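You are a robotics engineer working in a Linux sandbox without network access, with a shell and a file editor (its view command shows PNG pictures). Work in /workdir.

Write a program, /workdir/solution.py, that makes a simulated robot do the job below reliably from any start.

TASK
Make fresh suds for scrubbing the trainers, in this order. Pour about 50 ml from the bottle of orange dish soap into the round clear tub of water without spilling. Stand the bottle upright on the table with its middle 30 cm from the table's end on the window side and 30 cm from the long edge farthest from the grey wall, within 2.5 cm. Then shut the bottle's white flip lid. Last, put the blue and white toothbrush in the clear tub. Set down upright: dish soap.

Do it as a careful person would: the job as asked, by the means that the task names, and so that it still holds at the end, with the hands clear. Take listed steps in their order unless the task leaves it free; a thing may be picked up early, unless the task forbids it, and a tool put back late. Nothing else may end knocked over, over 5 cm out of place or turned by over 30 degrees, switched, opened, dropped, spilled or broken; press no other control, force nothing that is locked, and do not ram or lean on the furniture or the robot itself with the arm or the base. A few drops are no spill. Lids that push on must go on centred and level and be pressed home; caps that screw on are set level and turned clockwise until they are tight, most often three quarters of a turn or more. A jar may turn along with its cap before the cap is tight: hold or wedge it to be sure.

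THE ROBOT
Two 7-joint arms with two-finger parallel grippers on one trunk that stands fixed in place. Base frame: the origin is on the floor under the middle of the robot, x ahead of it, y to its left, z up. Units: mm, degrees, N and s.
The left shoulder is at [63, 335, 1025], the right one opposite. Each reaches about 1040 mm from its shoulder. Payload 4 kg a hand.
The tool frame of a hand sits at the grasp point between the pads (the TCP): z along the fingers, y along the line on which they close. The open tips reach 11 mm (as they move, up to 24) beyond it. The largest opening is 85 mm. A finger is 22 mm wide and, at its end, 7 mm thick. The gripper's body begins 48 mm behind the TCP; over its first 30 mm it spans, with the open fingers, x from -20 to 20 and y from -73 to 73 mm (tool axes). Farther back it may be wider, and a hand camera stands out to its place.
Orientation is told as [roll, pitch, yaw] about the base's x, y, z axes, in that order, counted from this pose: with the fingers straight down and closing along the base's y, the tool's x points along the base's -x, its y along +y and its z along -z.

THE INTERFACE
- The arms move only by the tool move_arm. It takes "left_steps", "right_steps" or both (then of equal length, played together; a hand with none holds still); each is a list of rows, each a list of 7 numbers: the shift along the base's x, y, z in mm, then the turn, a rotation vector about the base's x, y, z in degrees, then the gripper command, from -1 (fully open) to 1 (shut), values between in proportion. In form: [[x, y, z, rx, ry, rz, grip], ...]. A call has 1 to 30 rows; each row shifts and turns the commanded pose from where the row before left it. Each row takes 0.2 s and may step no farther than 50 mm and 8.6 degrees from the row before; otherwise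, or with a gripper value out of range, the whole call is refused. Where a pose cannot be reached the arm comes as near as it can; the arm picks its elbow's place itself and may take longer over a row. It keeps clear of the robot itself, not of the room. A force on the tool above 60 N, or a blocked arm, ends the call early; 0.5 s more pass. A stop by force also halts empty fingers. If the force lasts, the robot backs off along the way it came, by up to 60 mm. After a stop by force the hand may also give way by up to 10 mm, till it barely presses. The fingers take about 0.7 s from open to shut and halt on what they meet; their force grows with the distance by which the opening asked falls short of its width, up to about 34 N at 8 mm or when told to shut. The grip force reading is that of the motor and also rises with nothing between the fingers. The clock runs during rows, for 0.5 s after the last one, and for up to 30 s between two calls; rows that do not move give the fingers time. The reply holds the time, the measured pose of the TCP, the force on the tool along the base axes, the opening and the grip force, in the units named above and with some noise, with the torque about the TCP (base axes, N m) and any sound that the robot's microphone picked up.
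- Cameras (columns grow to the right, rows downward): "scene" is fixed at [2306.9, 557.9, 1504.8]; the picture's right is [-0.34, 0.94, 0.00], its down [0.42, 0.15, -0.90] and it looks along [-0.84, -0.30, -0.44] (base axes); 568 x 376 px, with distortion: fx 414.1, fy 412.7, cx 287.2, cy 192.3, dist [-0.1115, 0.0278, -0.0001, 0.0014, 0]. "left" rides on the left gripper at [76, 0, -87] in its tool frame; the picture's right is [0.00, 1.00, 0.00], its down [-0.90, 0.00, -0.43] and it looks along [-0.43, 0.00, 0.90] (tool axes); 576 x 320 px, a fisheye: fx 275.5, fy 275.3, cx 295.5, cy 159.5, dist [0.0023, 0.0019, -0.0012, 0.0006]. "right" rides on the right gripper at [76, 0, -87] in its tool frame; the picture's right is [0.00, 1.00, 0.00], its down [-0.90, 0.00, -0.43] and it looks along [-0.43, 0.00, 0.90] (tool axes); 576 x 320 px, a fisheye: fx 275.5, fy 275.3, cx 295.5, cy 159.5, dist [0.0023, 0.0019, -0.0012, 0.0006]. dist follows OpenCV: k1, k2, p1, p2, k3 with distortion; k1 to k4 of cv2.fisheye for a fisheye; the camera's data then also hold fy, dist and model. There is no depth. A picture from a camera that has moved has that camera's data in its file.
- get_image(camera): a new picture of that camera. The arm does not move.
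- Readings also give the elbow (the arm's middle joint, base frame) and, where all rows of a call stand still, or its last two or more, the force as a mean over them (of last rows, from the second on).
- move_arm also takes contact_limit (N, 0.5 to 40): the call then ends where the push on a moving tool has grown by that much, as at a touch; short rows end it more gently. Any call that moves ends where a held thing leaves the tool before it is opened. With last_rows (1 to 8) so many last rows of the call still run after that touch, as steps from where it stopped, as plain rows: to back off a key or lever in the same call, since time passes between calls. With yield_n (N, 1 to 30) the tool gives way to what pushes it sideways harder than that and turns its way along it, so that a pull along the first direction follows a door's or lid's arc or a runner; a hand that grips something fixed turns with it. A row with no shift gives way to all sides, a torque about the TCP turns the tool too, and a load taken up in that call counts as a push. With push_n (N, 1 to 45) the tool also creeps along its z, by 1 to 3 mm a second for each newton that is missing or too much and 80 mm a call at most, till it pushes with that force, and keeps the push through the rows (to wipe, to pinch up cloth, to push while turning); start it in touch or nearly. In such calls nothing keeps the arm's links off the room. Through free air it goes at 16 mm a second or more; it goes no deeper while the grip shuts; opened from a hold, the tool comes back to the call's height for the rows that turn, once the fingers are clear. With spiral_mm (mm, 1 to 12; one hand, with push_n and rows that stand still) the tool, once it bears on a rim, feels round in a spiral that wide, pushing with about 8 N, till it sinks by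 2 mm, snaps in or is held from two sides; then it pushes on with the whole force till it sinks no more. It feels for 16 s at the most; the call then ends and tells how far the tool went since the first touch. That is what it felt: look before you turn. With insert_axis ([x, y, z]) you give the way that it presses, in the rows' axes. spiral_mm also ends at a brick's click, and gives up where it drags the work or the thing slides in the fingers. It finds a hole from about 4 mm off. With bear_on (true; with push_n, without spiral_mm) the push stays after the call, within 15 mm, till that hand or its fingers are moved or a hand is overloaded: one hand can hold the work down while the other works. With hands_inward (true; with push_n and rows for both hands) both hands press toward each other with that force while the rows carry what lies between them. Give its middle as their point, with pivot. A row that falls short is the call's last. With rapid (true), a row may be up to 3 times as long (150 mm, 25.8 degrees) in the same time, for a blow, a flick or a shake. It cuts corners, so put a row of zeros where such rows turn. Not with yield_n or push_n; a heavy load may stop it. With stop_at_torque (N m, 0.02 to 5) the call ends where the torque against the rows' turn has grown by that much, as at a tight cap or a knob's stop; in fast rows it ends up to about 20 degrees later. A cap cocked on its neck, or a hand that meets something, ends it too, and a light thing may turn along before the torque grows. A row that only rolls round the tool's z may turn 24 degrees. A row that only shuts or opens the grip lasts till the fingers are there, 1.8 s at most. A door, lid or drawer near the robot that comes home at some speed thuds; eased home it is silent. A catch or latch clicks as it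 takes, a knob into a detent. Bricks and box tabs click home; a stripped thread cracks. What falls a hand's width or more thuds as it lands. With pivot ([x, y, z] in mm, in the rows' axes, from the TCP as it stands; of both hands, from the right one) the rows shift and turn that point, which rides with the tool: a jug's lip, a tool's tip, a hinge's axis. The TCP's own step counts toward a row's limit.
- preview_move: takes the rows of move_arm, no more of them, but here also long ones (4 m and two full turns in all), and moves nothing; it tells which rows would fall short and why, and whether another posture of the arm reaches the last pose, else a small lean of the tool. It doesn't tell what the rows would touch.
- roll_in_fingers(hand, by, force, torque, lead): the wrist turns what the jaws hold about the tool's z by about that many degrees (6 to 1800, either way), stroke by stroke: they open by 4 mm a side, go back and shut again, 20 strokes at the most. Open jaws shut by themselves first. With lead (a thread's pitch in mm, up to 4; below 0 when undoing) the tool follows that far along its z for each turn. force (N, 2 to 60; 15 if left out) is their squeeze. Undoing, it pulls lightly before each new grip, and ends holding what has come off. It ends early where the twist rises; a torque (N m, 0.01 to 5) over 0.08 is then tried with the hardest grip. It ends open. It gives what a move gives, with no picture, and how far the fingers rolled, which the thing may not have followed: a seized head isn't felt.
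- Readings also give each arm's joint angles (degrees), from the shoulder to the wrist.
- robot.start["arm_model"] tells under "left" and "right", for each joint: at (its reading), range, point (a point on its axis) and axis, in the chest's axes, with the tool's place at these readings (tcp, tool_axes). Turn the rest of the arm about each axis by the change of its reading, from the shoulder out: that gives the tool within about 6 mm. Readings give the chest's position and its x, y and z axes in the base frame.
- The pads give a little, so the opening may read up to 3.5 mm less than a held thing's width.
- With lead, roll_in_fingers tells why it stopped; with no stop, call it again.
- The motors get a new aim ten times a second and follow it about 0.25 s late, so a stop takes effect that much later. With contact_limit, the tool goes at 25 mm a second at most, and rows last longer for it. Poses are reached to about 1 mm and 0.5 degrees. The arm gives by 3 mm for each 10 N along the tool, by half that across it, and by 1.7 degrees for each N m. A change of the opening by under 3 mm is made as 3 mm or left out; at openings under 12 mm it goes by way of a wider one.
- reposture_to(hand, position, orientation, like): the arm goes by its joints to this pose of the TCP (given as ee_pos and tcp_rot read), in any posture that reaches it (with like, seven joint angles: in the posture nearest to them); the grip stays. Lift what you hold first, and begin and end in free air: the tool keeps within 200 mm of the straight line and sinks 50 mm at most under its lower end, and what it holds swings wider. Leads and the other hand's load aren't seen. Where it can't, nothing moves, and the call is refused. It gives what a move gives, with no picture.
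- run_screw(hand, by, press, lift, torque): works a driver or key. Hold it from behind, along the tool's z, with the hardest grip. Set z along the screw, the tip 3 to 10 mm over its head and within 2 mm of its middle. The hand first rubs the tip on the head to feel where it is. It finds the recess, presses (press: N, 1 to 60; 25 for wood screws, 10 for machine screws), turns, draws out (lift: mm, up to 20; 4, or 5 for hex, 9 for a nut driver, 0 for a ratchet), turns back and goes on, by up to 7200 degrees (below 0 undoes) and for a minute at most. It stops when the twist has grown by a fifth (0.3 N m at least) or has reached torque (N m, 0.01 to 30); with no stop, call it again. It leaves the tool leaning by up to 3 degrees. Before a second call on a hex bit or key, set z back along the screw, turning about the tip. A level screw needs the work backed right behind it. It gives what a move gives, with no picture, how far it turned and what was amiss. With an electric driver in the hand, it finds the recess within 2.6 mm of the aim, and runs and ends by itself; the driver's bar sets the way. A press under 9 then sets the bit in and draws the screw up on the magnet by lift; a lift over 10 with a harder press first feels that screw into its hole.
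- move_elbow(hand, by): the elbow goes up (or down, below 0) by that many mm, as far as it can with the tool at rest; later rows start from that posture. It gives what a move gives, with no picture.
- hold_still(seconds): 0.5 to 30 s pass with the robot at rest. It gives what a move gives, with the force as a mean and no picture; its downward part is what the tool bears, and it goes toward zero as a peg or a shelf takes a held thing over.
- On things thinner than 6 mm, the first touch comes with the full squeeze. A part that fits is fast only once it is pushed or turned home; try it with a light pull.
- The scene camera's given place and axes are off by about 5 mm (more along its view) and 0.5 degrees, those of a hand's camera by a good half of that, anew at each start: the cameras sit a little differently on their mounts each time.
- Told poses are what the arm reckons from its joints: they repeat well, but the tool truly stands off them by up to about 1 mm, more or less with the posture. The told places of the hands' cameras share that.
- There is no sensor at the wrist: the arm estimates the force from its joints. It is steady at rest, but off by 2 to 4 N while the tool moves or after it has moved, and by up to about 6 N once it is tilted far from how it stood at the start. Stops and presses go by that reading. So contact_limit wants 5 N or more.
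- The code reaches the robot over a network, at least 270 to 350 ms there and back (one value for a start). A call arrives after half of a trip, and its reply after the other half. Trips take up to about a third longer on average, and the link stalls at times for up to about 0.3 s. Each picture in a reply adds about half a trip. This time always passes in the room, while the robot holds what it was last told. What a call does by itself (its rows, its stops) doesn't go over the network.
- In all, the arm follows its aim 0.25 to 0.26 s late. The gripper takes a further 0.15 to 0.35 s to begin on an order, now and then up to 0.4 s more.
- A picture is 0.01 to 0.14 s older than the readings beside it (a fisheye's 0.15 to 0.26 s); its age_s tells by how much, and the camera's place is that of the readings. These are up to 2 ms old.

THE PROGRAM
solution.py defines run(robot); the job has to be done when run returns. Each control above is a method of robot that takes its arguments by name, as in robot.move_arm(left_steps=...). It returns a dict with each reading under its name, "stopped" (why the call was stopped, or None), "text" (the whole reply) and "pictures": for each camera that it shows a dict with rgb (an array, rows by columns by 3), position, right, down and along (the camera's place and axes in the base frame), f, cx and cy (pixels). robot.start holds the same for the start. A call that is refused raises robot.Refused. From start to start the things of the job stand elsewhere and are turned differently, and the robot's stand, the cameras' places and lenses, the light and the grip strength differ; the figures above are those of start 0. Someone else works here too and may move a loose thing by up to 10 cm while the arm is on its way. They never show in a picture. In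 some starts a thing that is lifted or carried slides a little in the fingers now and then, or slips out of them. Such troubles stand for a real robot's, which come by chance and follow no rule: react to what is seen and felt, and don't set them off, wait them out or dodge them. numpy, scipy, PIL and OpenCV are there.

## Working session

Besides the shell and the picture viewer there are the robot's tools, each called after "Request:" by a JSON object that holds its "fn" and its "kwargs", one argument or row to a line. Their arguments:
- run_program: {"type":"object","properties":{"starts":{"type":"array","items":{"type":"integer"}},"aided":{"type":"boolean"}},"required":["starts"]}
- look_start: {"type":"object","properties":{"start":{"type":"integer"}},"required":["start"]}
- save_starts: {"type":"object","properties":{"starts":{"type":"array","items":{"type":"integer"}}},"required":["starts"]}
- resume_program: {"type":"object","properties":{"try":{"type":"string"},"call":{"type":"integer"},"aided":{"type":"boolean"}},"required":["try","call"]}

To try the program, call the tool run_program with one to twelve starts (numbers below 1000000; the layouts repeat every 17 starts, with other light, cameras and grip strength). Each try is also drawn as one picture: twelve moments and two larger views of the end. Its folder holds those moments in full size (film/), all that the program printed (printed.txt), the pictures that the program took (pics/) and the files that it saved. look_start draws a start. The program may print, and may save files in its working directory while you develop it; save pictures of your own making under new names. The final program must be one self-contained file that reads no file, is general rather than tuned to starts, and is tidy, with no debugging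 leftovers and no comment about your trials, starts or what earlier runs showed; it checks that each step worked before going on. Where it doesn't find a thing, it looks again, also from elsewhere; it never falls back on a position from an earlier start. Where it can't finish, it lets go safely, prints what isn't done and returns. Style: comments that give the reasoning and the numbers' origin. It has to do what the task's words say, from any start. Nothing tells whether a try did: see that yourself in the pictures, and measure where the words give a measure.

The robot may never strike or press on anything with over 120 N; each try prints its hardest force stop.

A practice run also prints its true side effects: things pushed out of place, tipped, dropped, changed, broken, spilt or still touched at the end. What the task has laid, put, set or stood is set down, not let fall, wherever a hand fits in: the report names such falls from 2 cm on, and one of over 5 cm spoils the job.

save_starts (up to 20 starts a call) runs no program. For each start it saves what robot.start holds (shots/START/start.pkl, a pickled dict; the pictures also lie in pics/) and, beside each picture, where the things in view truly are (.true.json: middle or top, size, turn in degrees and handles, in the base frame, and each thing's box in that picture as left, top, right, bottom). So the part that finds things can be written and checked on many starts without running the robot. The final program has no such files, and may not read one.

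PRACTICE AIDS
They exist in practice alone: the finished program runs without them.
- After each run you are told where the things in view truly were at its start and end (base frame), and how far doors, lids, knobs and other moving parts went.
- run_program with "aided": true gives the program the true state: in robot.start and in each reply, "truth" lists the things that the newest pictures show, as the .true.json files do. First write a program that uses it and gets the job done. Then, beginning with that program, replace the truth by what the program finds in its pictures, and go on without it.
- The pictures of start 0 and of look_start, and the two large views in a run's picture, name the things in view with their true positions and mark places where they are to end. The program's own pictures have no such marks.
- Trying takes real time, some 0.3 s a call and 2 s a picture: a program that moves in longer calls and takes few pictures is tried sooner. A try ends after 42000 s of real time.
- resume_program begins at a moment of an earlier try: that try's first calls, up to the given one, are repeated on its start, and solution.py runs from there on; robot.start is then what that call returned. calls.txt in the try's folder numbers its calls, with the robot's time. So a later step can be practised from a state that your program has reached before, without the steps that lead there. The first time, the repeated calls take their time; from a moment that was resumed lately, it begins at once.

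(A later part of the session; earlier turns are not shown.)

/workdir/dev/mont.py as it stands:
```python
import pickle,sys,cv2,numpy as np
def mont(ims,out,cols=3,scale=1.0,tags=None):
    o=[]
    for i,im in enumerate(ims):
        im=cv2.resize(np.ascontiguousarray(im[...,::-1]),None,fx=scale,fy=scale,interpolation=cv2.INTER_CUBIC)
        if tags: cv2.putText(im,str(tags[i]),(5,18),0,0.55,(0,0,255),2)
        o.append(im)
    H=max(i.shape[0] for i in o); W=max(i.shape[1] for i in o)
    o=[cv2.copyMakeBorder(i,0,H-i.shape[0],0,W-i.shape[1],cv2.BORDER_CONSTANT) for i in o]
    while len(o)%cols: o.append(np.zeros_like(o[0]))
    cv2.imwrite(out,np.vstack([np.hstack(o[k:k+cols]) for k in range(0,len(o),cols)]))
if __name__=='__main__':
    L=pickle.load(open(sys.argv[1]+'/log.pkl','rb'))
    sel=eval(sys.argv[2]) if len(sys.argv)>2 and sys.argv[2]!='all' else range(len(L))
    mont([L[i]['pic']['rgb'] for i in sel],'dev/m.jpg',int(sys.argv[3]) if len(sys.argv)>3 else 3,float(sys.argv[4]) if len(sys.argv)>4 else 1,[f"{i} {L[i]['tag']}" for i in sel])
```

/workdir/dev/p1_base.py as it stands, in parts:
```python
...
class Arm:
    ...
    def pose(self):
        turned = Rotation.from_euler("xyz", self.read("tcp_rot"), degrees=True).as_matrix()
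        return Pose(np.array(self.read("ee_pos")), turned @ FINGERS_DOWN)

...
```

Request:
{"fn": "run_program", "kwargs": {
  "starts": [0,1,2,4,9,14],
  "aided": true
}}

```text
start 0: the program ran to its end; ended at 128 s after 63 calls; force stops 0; side effects: none; picture: runs/011_start0/film.png
truly, at the start (base frame, mm): dish soap bottle middle [612.0, -36.0, 843.0], turned -72.0 degrees; clear water tub middle [703.0, 249.0, 748.0], turned -180.0 degrees; shoe washing table top [997.0, -15.0, 720.0], turned -180.0 degrees; dish soap flip lid middle [619.0, -57.0, 987.0], turned to 88.0 degrees (shut 0.0, open 150.0); blue toothbrush middle [575.0, 210.0, 728.0], turned -52.0 degrees; water sprayer trigger middle [569.0, 148.0, 908.0], turned to -0.0 degrees (shut 0.0, open 24.0); red brush pot middle [532.0, -168.0, 763.0], turned -180.0 degrees; green brush pot middle [632.0, -150.0, 763.0], turned -180.0 degrees; clear water sprayer middle [576.0, 108.0, 837.0], turned -80.0 degrees
truly, at the end (base frame, mm): dish soap bottle middle [792.0, -202.0, 843.0], turned -135.0 degrees; clear water tub middle [703.0, 249.0, 748.0], turned -180.0 degrees; shoe washing table top [997.0, -15.0, 720.0], turned -180.0 degrees; dish soap flip lid middle [792.0, -202.0, 973.0], turned to -0.0 degrees (shut 0.0, open 150.0); blue toothbrush middle [575.0, 210.0, 728.0], turned -52.0 degrees; water sprayer trigger middle [569.0, 148.0, 908.0], turned to -0.0 degrees (shut 0.0, open 24.0); clear water sprayer middle [576.0, 108.0, 837.0], turned -80.0 degrees; green brush pot middle [632.0, -150.0, 763.0], turned -180.0 degrees; red brush pot middle [532.0, -168.0, 763.0], turned -180.0 degrees; yellow soap tub middle [751.0, 69.0, 764.0], turned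 -163.0 degrees
truly, parts that move: dish soap flip lid turns from 0 (shut) to 150 (open) degrees: 88 at the start, -0 to 88.1 on the way, -0 at the end; water sprayer trigger turns from 0 (shut) to 24 (open) degrees: -0 at the start, -0 to -0 on the way, -0 at the end; white right trainer tongue turns from 0 (shut) to 150 (open) degrees: 150 at the start, 150 to 150 on the way, 150 at the end
Traceback (most recent call last):
  File "solution.py", line 404, in run
    try: _run(SPY)
         ~~~~^^^^^
  File "solution.py", line 325, in run
    R.move(shifted(R.pose,UP*25),speed=30); R.move(LK); R.grip(OPEN); pic(R,'lidshut'); tb('dish soap flip lid'); tb()
    ~~~~~~^^^^^^^^^^^^^^^^^^^^^^^^^^^^^^^^
  File "solution.py", line 226, in move
    raise Trouble(f"the {self.side} hand ended {miss:.0f} mm and {askew:.0f} degrees "
<run_path>.Trouble: the right hand ended 8 mm and 1 degrees off its aim (not stopped)

start 1: the program ran to its end; ended at 141 s after 64 calls; force stops 0; side effects: dish soap flip is still touched; picture: runs/011_start1/film.png
truly, at the start (base frame, mm): dish soap bottle middle [796.0, -109.0, 843.0], turned -72.0 degrees; clear water tub middle [703.0, 249.0, 748.0], turned 180.0 degrees; shoe washing table top [997.0, -15.0, 720.0], turned 180.0 degrees; dish soap flip lid middle [803.0, -130.0, 987.0], turned to 88.0 degrees (shut 0.0, open 150.0); blue toothbrush middle [504.0, 265.0, 728.0], turned -92.0 degrees; water sprayer trigger middle [569.0, 148.0, 908.0], turned to -0.0 degrees (shut 0.0, open 24.0); clear water sprayer middle [576.0, 108.0, 837.0], turned -80.0 degrees; red brush pot middle [532.0, -168.0, 763.0], turned 180.0 degrees; green brush pot middle [632.0, -150.0, 763.0], turned 180.0 degrees
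truly, at the end (base frame, mm): dish soap bottle middle [789.0, -203.0, 844.0], turned -142.0 degrees; clear water tub middle [703.0, 249.0, 748.0], turned 180.0 degrees; shoe washing table top [997.0, -15.0, 720.0], turned 180.0 degrees; dish soap flip lid middle [789.0, -203.0, 973.0], turned to -0.0 degrees (shut 0.0, open 150.0); blue toothbrush middle [504.0, 265.0, 728.0], turned -92.0 degrees; water sprayer trigger middle [569.0, 148.0, 908.0], turned to -0.0 degrees (shut 0.0, open 24.0); green brush pot middle [632.0, -150.0, 763.0], turned 180.0 degrees; clear water sprayer middle [576.0, 108.0, 837.0], turned -80.0 degrees; red brush pot middle [532.0, -168.0, 763.0], turned 180.0 degrees; yellow soap tub middle [751.0, 69.0, 764.0], turned -163.0 degrees
truly, parts that move: dish soap flip lid turns from 0 (shut) to 150 (open) degrees: 88 at the start, -0 to 88.2 on the way, -0 at the end; water sprayer trigger turns from 0 (shut) to 24 (open) degrees: -0 at the start, -0 to -0 on the way, -0 at the end; white left trainer tongue turns from 0 (shut) to 150 (open) degrees: 45.8 at the start, 45.8 to 45.8 on the way, 45.8 at the end; white right trainer tongue turns from 0 (shut) to 150 (open) degrees: 150 at the start, 150 to 150 on the way, 150 at the end
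Traceback (most recent call last):
  File "solution.py", line 404, in run
    try: _run(SPY)
         ~~~~^^^^^
  File "solution.py", line 325, in run
    R.move(shifted(R.pose,UP*25),speed=30); R.move(LK); R.grip(OPEN); pic(R,'lidshut'); tb('dish soap flip lid'); tb()
    ~~~~~~^^^^^^^^^^^^^^^^^^^^^^^^^^^^^^^^
  File "solution.py", line 226, in move
    raise Trouble(f"the {self.side} hand ended {miss:.0f} mm and {askew:.0f} degrees "
<run_path>.Trouble: the right hand ended 24 mm and 3 degrees off its aim (not stopped)

start 2: the program ran to its end; ended at 242 s after 117 calls; force stops 0; side effects: toothbrush was dropped, not set down; blue toothbrush was let fall 57 cm into its place; picture: runs/011_start2/film.png
truly, at the start (base frame, mm): dish soap bottle middle [653.0, 90.0, 843.0], turned -72.0 degrees; clear water tub middle [753.0, 349.0, 748.0], turned 180.0 degrees; shoe washing table top [1047.0, 85.0, 720.0], turned 180.0 degrees; dish soap flip lid middle [660.0, 69.0, 987.0], turned to 88.0 degrees (shut 0.0, open 150.0); blue toothbrush middle [602.0, 368.0, 729.0], turned 111.0 degrees; water sprayer trigger middle [619.0, 248.0, 908.0], turned to -0.0 degrees (shut 0.0, open 24.0); clear water sprayer middle [626.0, 208.0, 837.0], turned -80.0 degrees
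truly, at the end (base frame, mm): dish soap bottle middle [842.0, -99.0, 843.0], turned -136.0 degrees; clear water tub middle [753.0, 349.0, 748.0], turned 180.0 degrees; shoe washing table top [1047.0, 85.0, 720.0], turned 180.0 degrees; dish soap flip lid middle [842.0, -99.0, 973.0], turned to -0.0 degrees (shut 0.0, open 150.0); water sprayer trigger middle [619.0, 248.0, 908.0], turned to -0.0 degrees (shut 0.0, open 24.0); clear water sprayer middle [626.0, 208.0, 837.0], turned -80.0 degrees; beige shoelace middle [654.0, 440.0, 723.0]; beige shoelace middle [648.0, 445.0, 722.0]; long shoe brush middle [896.0, 419.0, 762.0], turned -94.0 degrees; yellow soap tub middle [801.0, 169.0, 764.0], turned -163.0 degrees; green brush pot middle [682.0, -50.0, 763.0], turned 180.0 degrees; red brush pot middle [582.0, -68.0, 763.0], turned 180.0 degrees
truly, parts that move: dish soap flip lid turns from 0 (shut) to 150 (open) degrees: 88 at the start, -0 to 88.1 on the way, -0 at the end; water sprayer trigger turns from 0 (shut) to 24 (open) degrees: -0 at the start, -0 to -0 on the way, -0 at the end; white right trainer tongue turns from 0 (shut) to 150 (open) degrees: 150 at the start, 150 to 150 on the way, 150 at the end

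start 4: the program ran to its end; ended at 135 s after 64 calls; force stops 0; side effects: dish soap flip is still touched; picture: runs/011_start4/film.png
truly, at the start (base frame, mm): dish soap bottle middle [788.0, -159.0, 843.0], turned -72.0 degrees; clear water tub middle [753.0, 199.0, 748.0], turned 180.0 degrees; shoe washing table top [1047.0, -65.0, 720.0], turned 180.0 degrees; dish soap flip lid middle [795.0, -180.0, 987.0], turned to 88.0 degrees (shut 0.0, open 150.0); blue toothbrush middle [592.0, 204.0, 728.0], turned -48.0 degrees; water sprayer trigger middle [619.0, 98.0, 908.0], turned to -0.0 degrees (shut 0.0, open 24.0); clear water sprayer middle [626.0, 58.0, 837.0], turned -80.0 degrees
truly, at the end (base frame, mm): dish soap bottle middle [842.0, -250.0, 844.0], turned -135.0 degrees; clear water tub middle [753.0, 199.0, 748.0], turned 180.0 degrees; shoe washing table top [1047.0, -65.0, 720.0], turned 180.0 degrees; dish soap flip lid middle [842.0, -250.0, 973.0], turned to -0.0 degrees (shut 0.0, open 150.0); blue toothbrush middle [592.0, 204.0, 728.0], turned -48.0 degrees; water sprayer trigger middle [619.0, 98.0, 908.0], turned to -0.0 degrees (shut 0.0, open 24.0); green brush pot middle [682.0, -200.0, 763.0], turned 180.0 degrees; clear water sprayer middle [626.0, 58.0, 837.0], turned -80.0 degrees; red brush pot middle [582.0, -218.0, 763.0], turned 180.0 degrees; yellow soap tub middle [801.0, 19.0, 764.0], turned -163.0 degrees
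truly, parts that move: dish soap flip lid turns from 0 (shut) to 150 (open) degrees: 88 at the start, -0 to 88.1 on the way, -0 at the end; water sprayer trigger turns from 0 (shut) to 24 (open) degrees: -0 at the start, -0 to -0 on the way, -0 at the end; white right trainer tongue turns from 0 (shut) to 150 (open) degrees: 150 at the start, 150 to 150 on the way, 150 at the end
Traceback (most recent call last):
  File "solution.py", line 404, in run
    try: _run(SPY)
         ~~~~^^^^^
  File "solution.py", line 325, in run
    R.move(shifted(R.pose,UP*25),speed=30); R.move(LK); R.grip(OPEN); pic(R,'lidshut'); tb('dish soap flip lid'); tb()
    ~~~~~~^^^^^^^^^^^^^^^^^^^^^^^^^^^^^^^^
  File "solution.py", line 226, in move
    raise Trouble(f"the {self.side} hand ended {miss:.0f} mm and {askew:.0f} degrees "
<run_path>.Trouble: the right hand ended 24 mm and 2 degrees off its aim (not stopped)

start 9: the program ran to its end; ended at 134 s after 64 calls; force stops 0; side effects: dish soap flip is still touched; picture: runs/011_start9/film.png
truly, at the start (base frame, mm): dish soap bottle middle [599.0, 72.0, 843.0], turned -72.0 degrees; clear water tub middle [703.0, 349.0, 748.0], turned 180.0 degrees; shoe washing table top [997.0, 85.0, 720.0], turned 180.0 degrees; dish soap flip lid middle [606.0, 51.0, 987.0], turned to 88.0 degrees (shut 0.0, open 150.0); blue toothbrush middle [546.0, 356.0, 728.0], turned 127.0 degrees; water sprayer trigger middle [569.0, 248.0, 908.0], turned to -0.0 degrees (shut 0.0, open 24.0); clear water sprayer middle [576.0, 208.0, 837.0], turned -80.0 degrees; red brush pot middle [532.0, -68.0, 763.0], turned 180.0 degrees; green brush pot middle [632.0, -50.0, 763.0], turned 180.0 degrees
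truly, at the end (base frame, mm): dish soap bottle middle [793.0, -100.0, 844.0], turned -135.0 degrees; clear water tub middle [703.0, 349.0, 748.0], turned 180.0 degrees; shoe washing table top [997.0, 85.0, 720.0], turned 180.0 degrees; dish soap flip lid middle [793.0, -100.0, 973.0], turned to -0.0 degrees (shut 0.0, open 150.0); blue toothbrush middle [546.0, 356.0, 728.0], turned 127.0 degrees; water sprayer trigger middle [569.0, 248.0, 908.0], turned to -0.0 degrees (shut 0.0, open 24.0); green brush pot middle [632.0, -50.0, 763.0], turned 180.0 degrees; clear water sprayer middle [576.0, 208.0, 837.0], turned -80.0 degrees; red brush pot middle [532.0, -68.0, 763.0], turned 180.0 degrees; yellow soap tub middle [751.0, 169.0, 764.0], turned -163.0 degrees
truly, parts that move: dish soap flip lid turns from 0 (shut) to 150 (open) degrees: 88 at the start, -0 to 88.2 on the way, -0 at the end; water sprayer trigger turns from 0 (shut) to 24 (open) degrees: -0 at the start, -0 to -0 on the way, -0 at the end; white right trainer tongue turns from 0 (shut) to 150 (open) degrees: 150 at the start, 150 to 150 on the way, 150 at the end
Traceback (most recent call last):
  File "solution.py", line 404, in run
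    try: _run(SPY)
         ~~~~^^^^^
  File "solution.py", line 325, in run
    R.move(shifted(R.pose,UP*25),speed=30); R.move(LK); R.grip(OPEN); pic(R,'lidshut'); tb('dish soap flip lid'); tb()
    ~~~~~~^^^^^^^^^^^^^^^^^^^^^^^^^^^^^^^^
  File "solution.py", line 226, in move
    raise Trouble(f"the {self.side} hand ended {miss:.0f} mm and {askew:.0f} degrees "
<run_path>.Trouble: the right hand ended 24 mm and 2 degrees off its aim (not stopped)

start 14: the program ran to its end; ended at 265 s after 127 calls; force stops 0; side effects: sprayer tipped; sprayer was pushed out of place; sprayer was dropped, not set down; toothbrush was dropped, not set down; picture: runs/011_start14/film.png
truly, at the start (base frame, mm): dish soap bottle middle [705.0, -79.0, 843.0], turned -72.0 degrees; clear water tub middle [803.0, 199.0, 748.0], turned 180.0 degrees; shoe washing table top [1097.0, -65.0, 720.0], turned 180.0 degrees; dish soap flip lid middle [712.0, -100.0, 987.0], turned to 88.0 degrees (shut 0.0, open 150.0); blue toothbrush middle [667.0, 226.0, 730.0], turned 88.0 degrees; water sprayer trigger middle [669.0, 98.0, 908.0], turned to -0.0 degrees (shut 0.0, open 24.0); clear water sprayer middle [676.0, 58.0, 837.0], turned -80.0 degrees
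truly, at the end (base frame, mm): dish soap bottle middle [893.0, -250.0, 843.0], turned -134.0 degrees; clear water tub middle [803.0, 199.0, 748.0], turned 180.0 degrees; shoe washing table top [1097.0, -65.0, 720.0], turned 180.0 degrees; dish soap flip lid middle [893.0, -250.0, 973.0], turned to -0.0 degrees (shut 0.0, open 150.0); blue toothbrush middle [667.0, 318.0, 730.0], turned -56.0 degrees; long shoe brush middle [946.0, 269.0, 762.0], turned -94.0 degrees; beige shoelace middle [705.0, 288.0, 723.0]; beige shoelace middle [699.0, 295.0, 722.0]; green brush pot middle [732.0, -200.0, 763.0], turned 180.0 degrees; red brush pot middle [632.0, -218.0, 763.0], turned 180.0 degrees; water sprayer trigger middle [648.0, -97.0, 807.0], turned to -0.0 degrees (shut 0.0, open 24.0); yellow soap tub middle [851.0, 19.0, 764.0], turned -163.0 degrees; white right trainer middle [1110.0, 200.0, 778.0], turned 50.0 degrees
truly, parts that move: dish soap flip lid turns from 0 (shut) to 150 (open) degrees: 88 at the start, -0 to 88.1 on the way, -0 at the end; water sprayer trigger turns from 0 (shut) to 24 (open) degrees: -0 at the start, -0 to -0 on the way, -0 at the end; white right trainer tongue turns from 0 (shut) to 150 (open) degrees: 150 at the start, 150 to 150 on the way, 150 at the end
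py", line 404, in run
    try: _run(SPY)
         ~~~~^^^^^
  File "solution.py", line 365, in run
    L.jaws=OPEN; L.move(Pose(above(put.at,330),put.axes)); L.move(looking(above(tub,380)+[-120,50,0],above(tub,40),toward(0))); pic(L,'tubend'); tb('blue toothbrush')
                 ~~~~~~^^^^^^^^^^^^^^^^^^^^^^^^^^^^^^^^^^
  File "solution.py", line 226, in move
    raise Trouble(f"the {self.side} hand ended {miss:.0f} mm and {askew:.0f} degrees "
                  f"off its aim ({stopped or 'not stopped'})")
<run_path>.Trouble: the left hand ended 11 mm and 4 degrees off its aim (not stopped)
```

```bash
cd /workdir; cat > dev/d.sh <<'E'
#!/bin/sh
# usage: d.sh RUN grep-from-pattern nlines
sed "s/_run_code\///; s/ F=/ F/; s/, /,/g; s/the force on the tool changed.*/CONTACT/; s/; the commanded pose.*//; s/'name': //; s/stopped in row/ST/; s/ el=\[[^]]*\]//" runs/$1/dbg.txt | sed -n "/$2/,\$p" | cut -c1-170 | head -${3:-30}
E
chmod +x dev/d.sh; for s in 0 1; do dev/d.sh 011_start$s "^set " 8; done; dev/d.sh 011_start2 "brush plan" 40; dev/d.sh 011_start14 "brush plan" 62 | grep -v PIC
```

```text
set [ 0. -2.  0.] 45.0 0
#60 [198] t=117.9 move 3 right p=[741.7,-254.2,1015.6] F[-0.9,-0.3,-1.9]  w=0.0 q=[-42,50,-46,94,106,-27,-51]  
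#61 [203] t=121.3 move 13 right p=[785.5,-208.3,1009.6] F[-1.5,-0.4,-2.3]  w=0.0 q=[-34,53,-46,87,107,-23,-55]  
#62 [210] t=125.1 feel 15 right p=[786.0,-207.0,995.0] F[-1.6,0.4,10.3]  w=0.0 q=[-35,57,-48,88,104,-21,-48]  ['heard: click']
15 click
#63 [214] t=127.3 move 7 right p=[785.1,-207.9,1011.9] F[-0.3,-0.5,-2.1]  w=0.0 q=[-34,53,-45,87,106,-23,-54]  
Traceback (most recent call last):
  File "solution.py",line 404,in run
set [-2. -3.  0.] 38.0 0
#60 [216] t=127.5 move 3 right p=[732.4,-247.7,1014.7] F[0.2,3.4,1.0]  w=0.0 q=[-35,42,-35,102,77,-31,-32]  
#61 [221] t=131.0 move 13 right p=[783.3,-208.8,1009.6] F[-1.0,2.4,2.7]  w=0.0 q=[-28,47,-35,93,76,-25,-35]  
#62 [227] t=134.9 feel 15 right p=[783.8,-208.0,997.3] F[-2.2,2.0,14.1]  w=0.0 q=[-27,48,-34,94,71,-27,-28]  
15 None
#63 [236] t=138.8 feel 15 right p=[786.0,-206.5,994.0] F[-4.0,2.1,33.8]  w=0.0 q=[-26,50,-32,95,67,-30,-23]  ['heard: click']
25 click
#64 [240] t=141.1 move 7 right p=[784.6,-207.4,995.3] F[1.7,3.4,8.6]  w=0.0 q=[-27,49,-34,94,72,-27,-29]  
brush plan (114.91296744467834,1,-12,120,15,10.959663403519158)
#78 [256] t=171.7 move 18 left p=[622.0,317.9,1010.0] F[-1.0,-0.4,-0.3]  w=42.0 q=[16,37,40,69,-35,82,-88]  
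#79 [259] t=174.1 move 7 left p=[614.3,336.4,835.2] F[-1.3,-0.4,3.4]  w=42.0 q=[13,46,35,86,-44,60,-73]  
#80 [260] PIC 26 left brushpre
#81 [261] t=176.1 move 2 left p=[620.0,321.3,762.1] F[-1.2,0.6,2.1]  w=42.0 q=[12,53,31,87,-48,52,-71]  
#82 [263] t=177.3 move 2 left p=[620.5,318.5,747.7] F[-0.8,2.4,0.7]  w=42.0 q=[12,55,30,87,-49,51,-69]  
#83 [265] t=179.5 grip 1 left p=[620.5,318.0,747.9] F[-0.8,2.1,0.9] [-0.9,2.07,0.89] w=13.2 q=[12,55,30,87,-49,51,-69]  
#84 [267] PIC 27 left brushshut
   T {'blue toothbrush','centre': [601.0,368.0,729.0],'yaw': 111.0,'tilt': 1,'foot_top_z': [719.0,739.0]}
#85 [269] t=181.3 move 2 left p=[621.9,319.3,759.1] F[-1.8,0.4,-0.3]  w=13.2 q=[12,54,31,87,-48,52,-71]  
#86 [270] PIC 28 left brushlift
   T {'blue toothbrush','centre': [602.0,369.0,741.0],'yaw': 111.0,'tilt': 1,'foot_top_z': [730.0,752.0]}
#87 [274] t=184.4 move 9 left p=[620.7,317.6,857.0] F[-0.6,0.4,-0.1]  w=13.2 q=[14,45,35,84,-42,62,-78]  
#88 [275] PIC 29 left brushlift2
   T {'blue toothbrush','centre': [601.0,368.0,838.0],'yaw': 111.0,'tilt': 2,'foot_top_z': [830.0,847.0]}
#89 [281] t=188.9 move 30 left p=[645.3,344.3,1009.8] F[-1.7,1.7,1.5]  w=13.2 q=[-3,59,6,19,-10,118,-64]  ['left hand out of reach,approached as far as the arm can: row 1
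#90 [283] t=190.3 move 1 left p=[645.6,346.7,1010.6] F[-1.4,0.3,0.9]  w=13.2 q=[-4,59,2,19,-6,118,-62]  
TROUBLE the left hand ended 93 mm and 126 degrees off its aim (not stopped)
#91 [285] t=192.4 move 1 left p=[644.9,345.8,1009.1] F[-0.9,-1.0,0.5]  w=85.2 q=[-4,59,2,19,-6,118,-62]  ['heard: thud,thud,thud']
#92 [289] t=195.8 move 13 left p=[544.5,279.1,1116.7] F[-1.1,-1.6,-1.0]  w=85.2 q=[-1,3,-11,100,9,47,-14]  
#93 [290] PIC 30 left lost
   T {'blue toothbrush','centre': [278.0,683.0,192.0],'yaw': -41.0,'tilt': 0,'foot_top_z': [184.0,201.0]}
#94 [294] t=200.4 move 16 left p=[221.1,683.0,936.6] F[-1.9,-1.0,-0.6]  w=85.2 q=[-52,21,46,117,-49,63,125]  
#95 [295] PIC 31 left brush330
brush plan (20.150730731645844,-1,0,60,15,314.4004884945419)
#96 [300] t=206.1 move 21 left p=[233.7,721.0,1011.5] F[-1.2,0.2,-1.2]  w=42.4 q=[-17,38,86,92,-38,86,-34]  
#97 [302] t=208.4 move 7 left p=[234.2,721.4,834.7] F[-0.5,0.5,0.7]  w=42.4 q=[-23,51,72,109,-55,64,-21]  
#98 [303] PIC 32 left brushpre
#99 [305] t=210.3 move 2 left p=[234.2,720.4,760.7] F[-1.2,0.3,0.3]  w=42.4 q=[-27,58,64,112,-65,58,-15]  
#100 [306] t=211.5 move 2 left p=[234.4,721.0,745.6] F[-0.9,0.1,1.2]  w=42.4 q=[-28,60,63,112,-67,56,-14]  
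#101 [308] t=213.6 grip 1 left p=[234.4,721.0,746.0] F[-0.9,0.1,1.1] [-0.9,0.11,1.15] w=0.0 q=[-28,60,63,112,-67,56,-14]  
#102 [309] PIC 33 left brushshut
   T {'blue toothbrush','centre': [278.0,683.0,192.0],'yaw': -41.0,'tilt': 0,'foot_top_z': [184.0,201.0]}
#103 [310] t=215.3 move 2 left p=[234.3,720.7,757.1] F[-0.5,0.2,-0.7]  w=0.0 q=[-27,58,64,112,-65,57,-15]  
#104 [311] PIC 34 left brushlift
   T {'blue toothbrush','centre': [278.0,683.0,192.0],'yaw': -41.0,'tilt': 0,'foot_top_z': [184.0,201.0]}
#105 [314] t=218.4 move 9 left p=[234.6,721.9,856.0] F[-1.8,0.0,1.0]  w=0.0 q=[-22,49,74,107,-52,67,-24]  
#106 [315] PIC 35 left brushlift2
   T {'blue toothbrush','centre': [278.0,683.0,192.0],'yaw': -41.0,'tilt': 0,'foot_top_z': [184.0,201.0]}
#107 [322] t=224.4 move 22 left p=[554.6,291.4,1010.0] F[-0.4,0.3,-0.9]  w=0.0 q=[73,45,98,107,-48,54,-21]  
brush plan (174.30441544291102,1,0,120,30,-9.385008567114483)
#78 [262] t=176.2 move 15 left p=[664.4,168.1,1010.7] F[-1.6,1.2,-0.4]  w=42.5 q=[25,49,33,41,-25,95,-92]  
#79 [264] t=178.4 move 7 left p=[665.4,167.5,835.2] F[-0.8,1.0,1.3]  w=42.5 q=[28,56,32,61,-28,70,-86]  
#81 [267] t=180.3 move 2 left p=[664.9,168.0,760.7] F[0.6,1.0,1.9]  w=42.5 q=[28,61,30,64,-30,61,-85]  
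#82 [269] t=181.8 move 2 left p=[664.9,167.6,745.0] F[-0.4,0.5,1.8]  w=42.5 q=[28,63,30,64,-30,60,-85]  
#83 [272] t=183.9 grip 1 left p=[665.0,167.7,745.4] F[-0.2,0.6,1.7] [-0.35,0.67,1.68] w=13.2 q=[28,63,30,64,-30,60,-85]  
   T {'blue toothbrush','centre': [667.0,226.0,730.0],'yaw': 88.0,'tilt': 1,'foot_top_z': [719.0,740.0]}
#85 [276] t=185.8 move 2 left p=[664.8,168.8,757.5] F[2.4,0.3,-1.9]  w=13.2 q=[28,62,30,64,-30,62,-86]  
   T {'blue toothbrush','centre': [667.0,227.0,742.0],'yaw': 88.0,'tilt': 1,'foot_top_z': [731.0,752.0]}
#87 [282] t=189.0 move 9 left p=[664.4,168.4,855.2] F[-0.1,3.0,-2.8]  w=13.2 q=[28,54,32,61,-27,71,-88]  
   T {'blue toothbrush','centre': [667.0,226.0,840.0],'yaw': 88.0,'tilt': 1,'foot_top_z': [830.0,849.0]}
#89 [289] t=193.1 move 29 left p=[678.6,183.9,1009.8] F[0.2,1.2,-0.1]  w=13.2 q=[17,64,29,6,-22,118,-76]  ['left hand out of reach,approached as far as the arm can: row 1
TROUBLE the left hand ended 113 mm and 132 degrees off its aim (not stopped)
#90 [293] t=195.1 move 1 left p=[678.8,183.7,1010.3] F[0.9,2.4,0.4]  w=84.7 q=[17,64,29,6,-22,118,-76]  ['heard: thud']
#91 [297] t=198.4 move 12 left p=[541.4,279.9,1116.5] F[-1.9,1.0,0.8]  w=84.7 q=[35,1,27,101,5,46,-10]  
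   T {'blue toothbrush','centre': [683.0,262.0,731.0],'yaw': 68.0,'tilt': 2,'foot_top_z': [719.0,742.0]}
#93 [300] t=201.5 move 8 left p=[632.9,261.9,935.7] F[-1.3,2.8,3.0]  w=84.7 q=[22,26,18,106,-12,19,3]  
brush plan (24.64676111273416,1,0,90,15,37.60856842833286)
#95 [304] t=205.4 move 12 left p=[661.5,207.8,1011.1] F[0.0,-0.6,0.2]  w=42.7 q=[25,48,38,46,-27,93,-66]  
#96 [307] t=207.6 move 7 left p=[661.2,208.5,834.6] F[1.3,0.7,-0.2]  w=42.7 q=[27,55,36,66,-31,68,-60]  
#98 [309] t=209.6 move 2 left p=[661.2,207.9,761.0] F[-1.3,0.6,0.6]  w=43.2 q=[27,61,33,68,-33,60,-59]  
#99 [310] t=210.9 move 2 left p=[660.9,208.7,744.7] F[-0.2,0.1,0.4]  w=42.7 q=[27,62,34,68,-35,59,-58]  
#100 [312] t=212.6 grip 1 left p=[660.8,208.5,745.2] F[-0.3,0.3,0.5] [-0.41,0.24,0.34] w=13.2 q=[27,62,34,68,-35,59,-58]  
   T {'blue toothbrush','centre': [683.0,262.0,731.0],'yaw': 68.0,'tilt': 2,'foot_top_z': [719.0,742.0]}
#102 [316] t=214.7 move 2 left p=[661.8,208.0,757.0] F[-0.6,1.2,-0.4]  w=13.2 q=[27,61,34,68,-34,61,-59]  
   T {'blue toothbrush','centre': [683.0,262.0,743.0],'yaw': 69.0,'tilt': 2,'foot_top_z': [731.0,754.0]}
#104 [322] t=218.0 move 9 left p=[661.1,208.0,857.0] F[-0.7,1.3,-0.2]  w=13.2 q=[27,54,36,64,-30,71,-61]  
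   T {'blue toothbrush','centre': [683.0,261.0,841.0],'yaw': 68.0,'tilt': 3,'foot_top_z': [831.0,851.0]}
#106 [329] t=222.1 move 30 left p=[691.6,226.0,1008.4] F[-0.8,0.2,0.1]  w=13.2 q=[14,64,33,5,-24,118,-40]  ['left hand out of reach,approached as far as the arm can: row 
TROUBLE the left hand ended 122 mm and 126 degrees off its aim (not stopped)
#107 [332] t=223.7 move 1 left p=[691.4,225.9,1010.1] F[0.8,0.4,-1.2]  w=84.7 q=[14,64,32,5,-24,118,-41]  ['heard: thud']
#108 [337] t=226.8 move 9 left p=[542.6,279.3,1115.7] F[-0.9,0.5,0.3]  w=84.7 q=[42,1,35,101,4,46,-10]  
   T {'blue toothbrush','centre': [702.0,257.0,733.0],'yaw': 27.0,'tilt': 10,'foot_top_z': [722.0,744.0]}
#110 [341] t=230.0 move 8 left p=[651.0,258.1,935.9] F[-1.1,1.0,1.8]  w=84.7 q=[27,28,26,102,-21,22,10]  
brush plan (15.327574717565147,1,0,90,15,54.589299693330815)
#112 [345] t=233.0 move 8 left p=[649.8,229.7,1011.4] F[1.1,1.2,0.4]  w=42.7 q=[22,44,32,51,-22,90,-25]  
#113 [347] t=235.4 move 7 left p=[651.0,231.5,834.7] F[1.2,0.2,0.8]  w=42.7 q=[23,52,29,69,-25,65,-20]  
#115 [350] t=237.4 move 2 left p=[650.1,230.5,760.7] F[0.7,1.8,0.5]  w=42.7 q=[23,58,27,72,-27,57,-18]  
#116 [352] t=238.7 move 2 left p=[650.2,230.3,745.1] F[-1.2,1.8,0.6]  w=42.7 q=[22,59,26,72,-28,55,-18]  
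#117 [355] t=240.9 grip 1 left p=[650.1,230.2,745.4] F[-0.3,0.3,1.3] [-0.64,0.68,1.04] w=13.2 q=[22,59,26,72,-28,55,-18]  
   T {'blue toothbrush','centre': [702.0,256.0,733.0],'yaw': 27.0,'tilt': 11,'foot_top_z': [722.0,744.0]}
#119 [358] t=242.8 move 2 left p=[650.8,230.6,758.0] F[-0.7,0.2,-0.4]  w=13.2 q=[23,58,27,72,-27,56,-19]  
   T {'blue toothbrush','centre': [703.0,257.0,745.0],'yaw': 27.0,'tilt': 11,'foot_top_z': [733.0,757.0]}
#121 [364] t=246.0 move 9 left p=[650.2,230.0,854.8] F[0.0,0.0,0.7]  w=12.7 q=[24,51,30,68,-24,68,-21]  
   T {'blue toothbrush','centre': [702.0,256.0,842.0],'yaw': 27.0,'tilt': 14,'foot_top_z': [831.0,853.0]}
#123 [374] t=253.9 move 25 left p=[718.6,256.8,1009.5] F[-0.3,1.0,0.4]  w=12.7 q=[14,68,-56,1,72,115,21]  ['left hand out of reach,approached as far as the arm can: row 1
```

```bash
cd /workdir; grep -h "MOVED" runs/011*/dbg.txt; for s in 0 1 2 4 9 14; do echo $s $(grep "T {'name': 'dish soap bottle'" runs/011_start$s/dbg.txt | sed "s/.*'yaw': //; s/'tilt'://; s/'foot_top_z'://; s/, [0-9.]*\]}/|/; s/\.0//g" | head -9) $(grep -m1 "^bottle" runs/011_start$s/dbg.txt) $(grep -o "w=[0-9.]*" runs/011_start$s/dbg.txt | uniq | head -7); done; python3 - <<'E'
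import pickle,sys
sys.path.insert(0,'dev')
from mont import mont
ims=[];tags=[]
for s in(2,14):
    L=pickle.load(open(f'runs/011_start{s}/log.pkl','rb'))
    for i,e in enumerate(L):
        if e['tag'] in('brushpre','brushshut','brushlift','brushlift2','lost','overtub') and len(ims)<16: ims.append(e['pic']['rgb']); tags.append(f"{s}:{i} {e['tag']}")
mont(ims,'dev/m.jpg',4,0.8,tags)
E
```

```text
0 -72, 0, [739| -85, 0, [1005| -85, 0, [1005| -85, 0, [1005| -85, 0, [1004| -85, 0, [1005| -30, 0, [1005| -85, 1, [1005| -85, 1, [1005| bottle [612. -36. 720.] 108.0 108.0 w=85.1 w=54.0 w=85.1 w=54.0 w=85.1 w=54.0 w=85.1
1 -80, 0, [740| -93, 1, [1005| -93, 1, [1005| -93, 0, [1005| -93, 0, [1004| -93, 0, [1004| -38, 1, [1006| -93, 1, [1004| -93, 1, [1004| bottle [ 796. -109. 720.] 108.0 82.0 w=85.1 w=57.2 w=85.1 w=56.1 w=85.1 w=56.1 w=85.1
2 -72, 0, [740| -85, 1, [1005| -85, 1, [1005| -85, 1, [1005| -85, 1, [1004| -85, 1, [1004| -30, 1, [1002| -85, 1, [1001| -85, 1, [1000| bottle [653. 90. 720.] 108.0 106.0 w=85.2 w=54.4 w=85.2 w=54.0 w=85.2 w=54.0 w=85.2
4 -78, 0, [739| -94, 1, [1004| -94, 1, [1004| -94, 1, [1004| -94, 1, [1004| -94, 1, [1004| -34, 1, [1004| -85, 1, [999| -85, 1, [998| bottle [ 788. -159. 720.] 108.0 80.0 w=85.3 w=59.8 w=58.1 w=85.3 w=56.1 w=85.3 w=54.7
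9 -72, 0, [740| -85, 2, [995| -85, 2, [995| -85, 2, [995| -85, 2, [995| -85, 2, [995| -30, 2, [995| -86, 1, [992| -86, 0, [992| bottle [599. 72. 720.] 108.0 108.0 w=85.2 w=54.0 w=85.2 w=54.0 w=85.2 w=54.0 w=85.2
14 -72, 0, [740| -85, 1, [1005| -85, 1, [1005| -85, 0, [1005| -85, 0, [1004| -85, 0, [1004| -31, 0, [1005| -85, 4, [996| -85, 5, [995| bottle [705. -79. 720.] 108.0 96.0 w=85.2 w=56.4 w=85.2 w=54.0 w=85.2 w=54.0 w=85.2
```

View /workdir/dev/m.jpg

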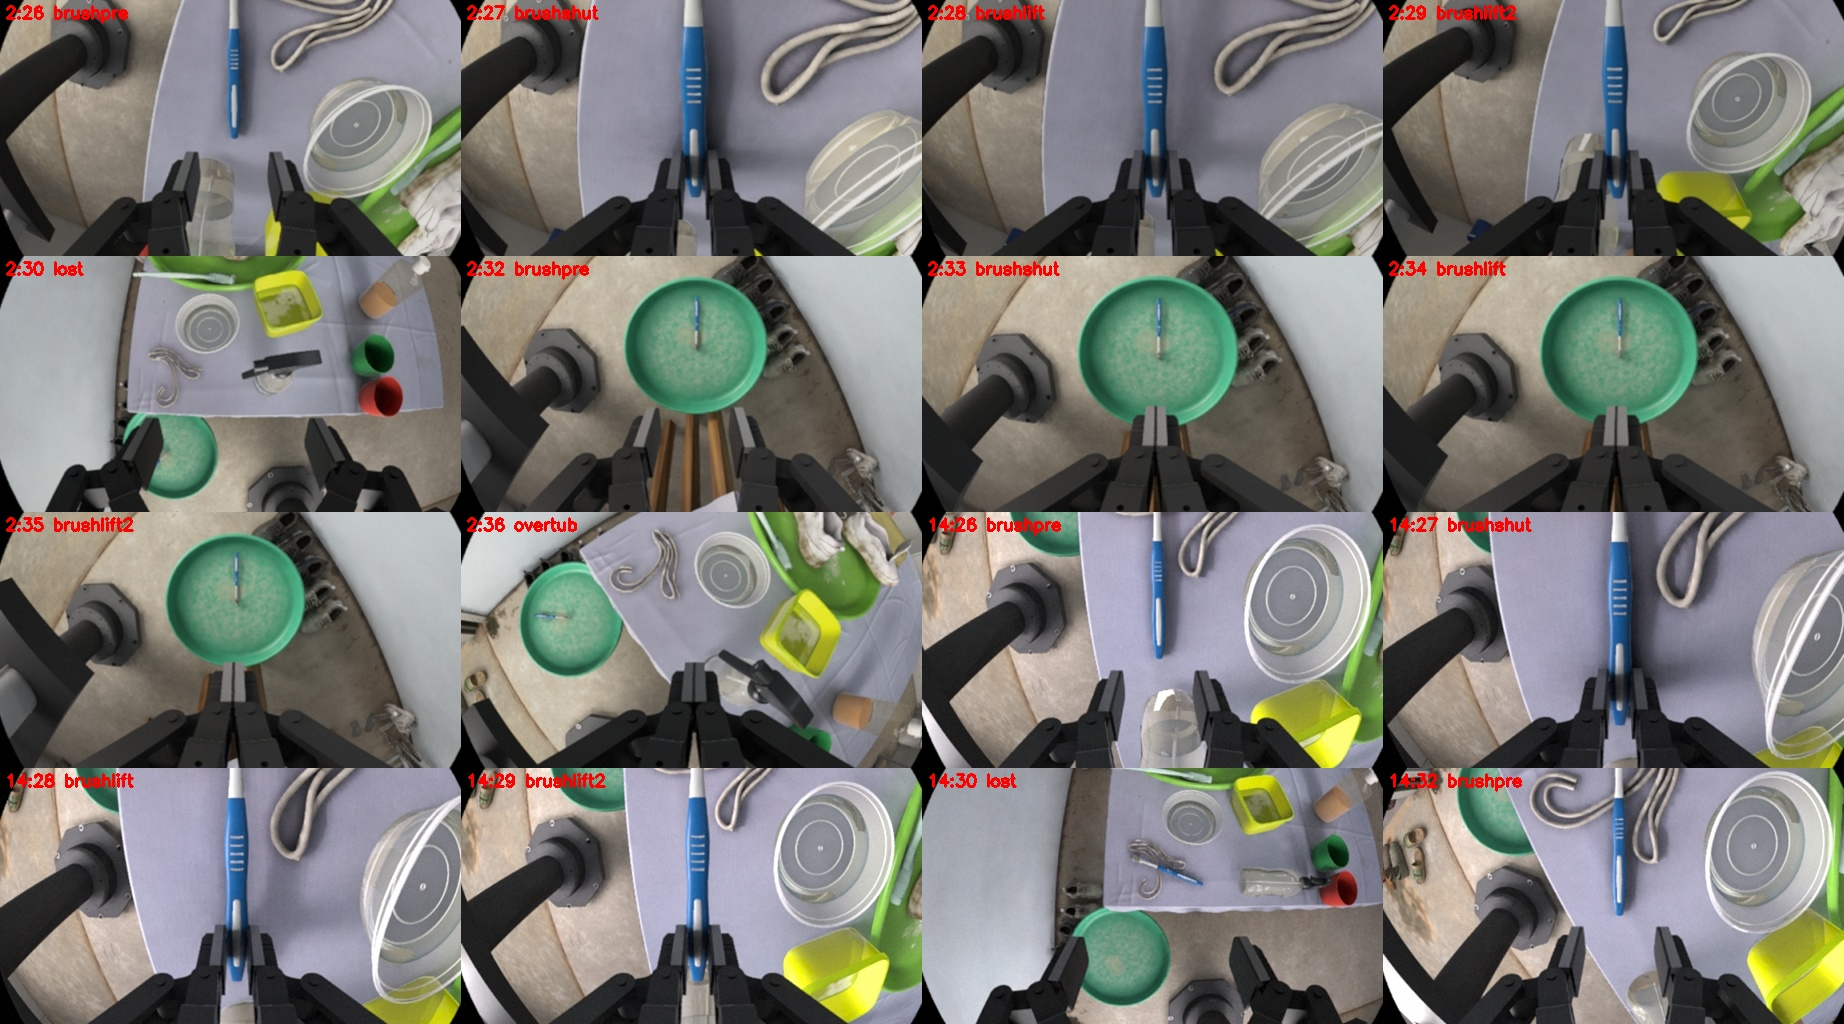

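```bash
cd /workdir
cat > dev/data.py <<'E'
import pickle,glob,json,sys,numpy as np,cv2
sys.path.insert(0,'dev')
from mont import mont
def things(t):
    t=t or []
    return {x['name']:x for x in (t['things'] if isinstance(t,dict) else t)}
def load(pat):
    out={}
    for d in sorted(glob.glob('runs/'+pat)):
        try: L=pickle.load(open(d+'/log.pkl','rb'))
        except Exception: continue
        T={}
        for e in L:
            T={**T,**things(e['truth'])}; e['T']=T
        out[d[5:]]=L
    return out
def tagged(L,*tags): return [e for e in L if e['tag'] in tags]
def offset(L):
    for e in L:
        if 'clear water tub' in e['T']: return np.array(e['T']['clear water tub']['centre'][:2])-[703,249]
def shots():
    out={}
    for s in [0,1,2,3,4,5,6,8,9,10,11,12,13,14,15,16]:
        T={}
        for f in glob.glob(f'shots/{s}/pics/*.true.json'): T.update(things(json.load(open(f))))
        out[s]=(pickle.load(open(f'shots/{s}/start.pkl','rb'))['pictures'],T)
    return out
E
python3 - <<'E'
import sys; sys.path.insert(0,'dev')
from data import *
D=load('011*'); ims=[];tags=[]
for k,L in D.items():
    for t in('corner','surveyL','bottlelook','pre'):
        e=tagged(L,t)[0]; ims.append(e['pic']['rgb']); tags.append(k[9:]+' '+t)
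mont(ims,'dev/m.jpg',4,0.8,tags)
E
```

```text
(no output)
```

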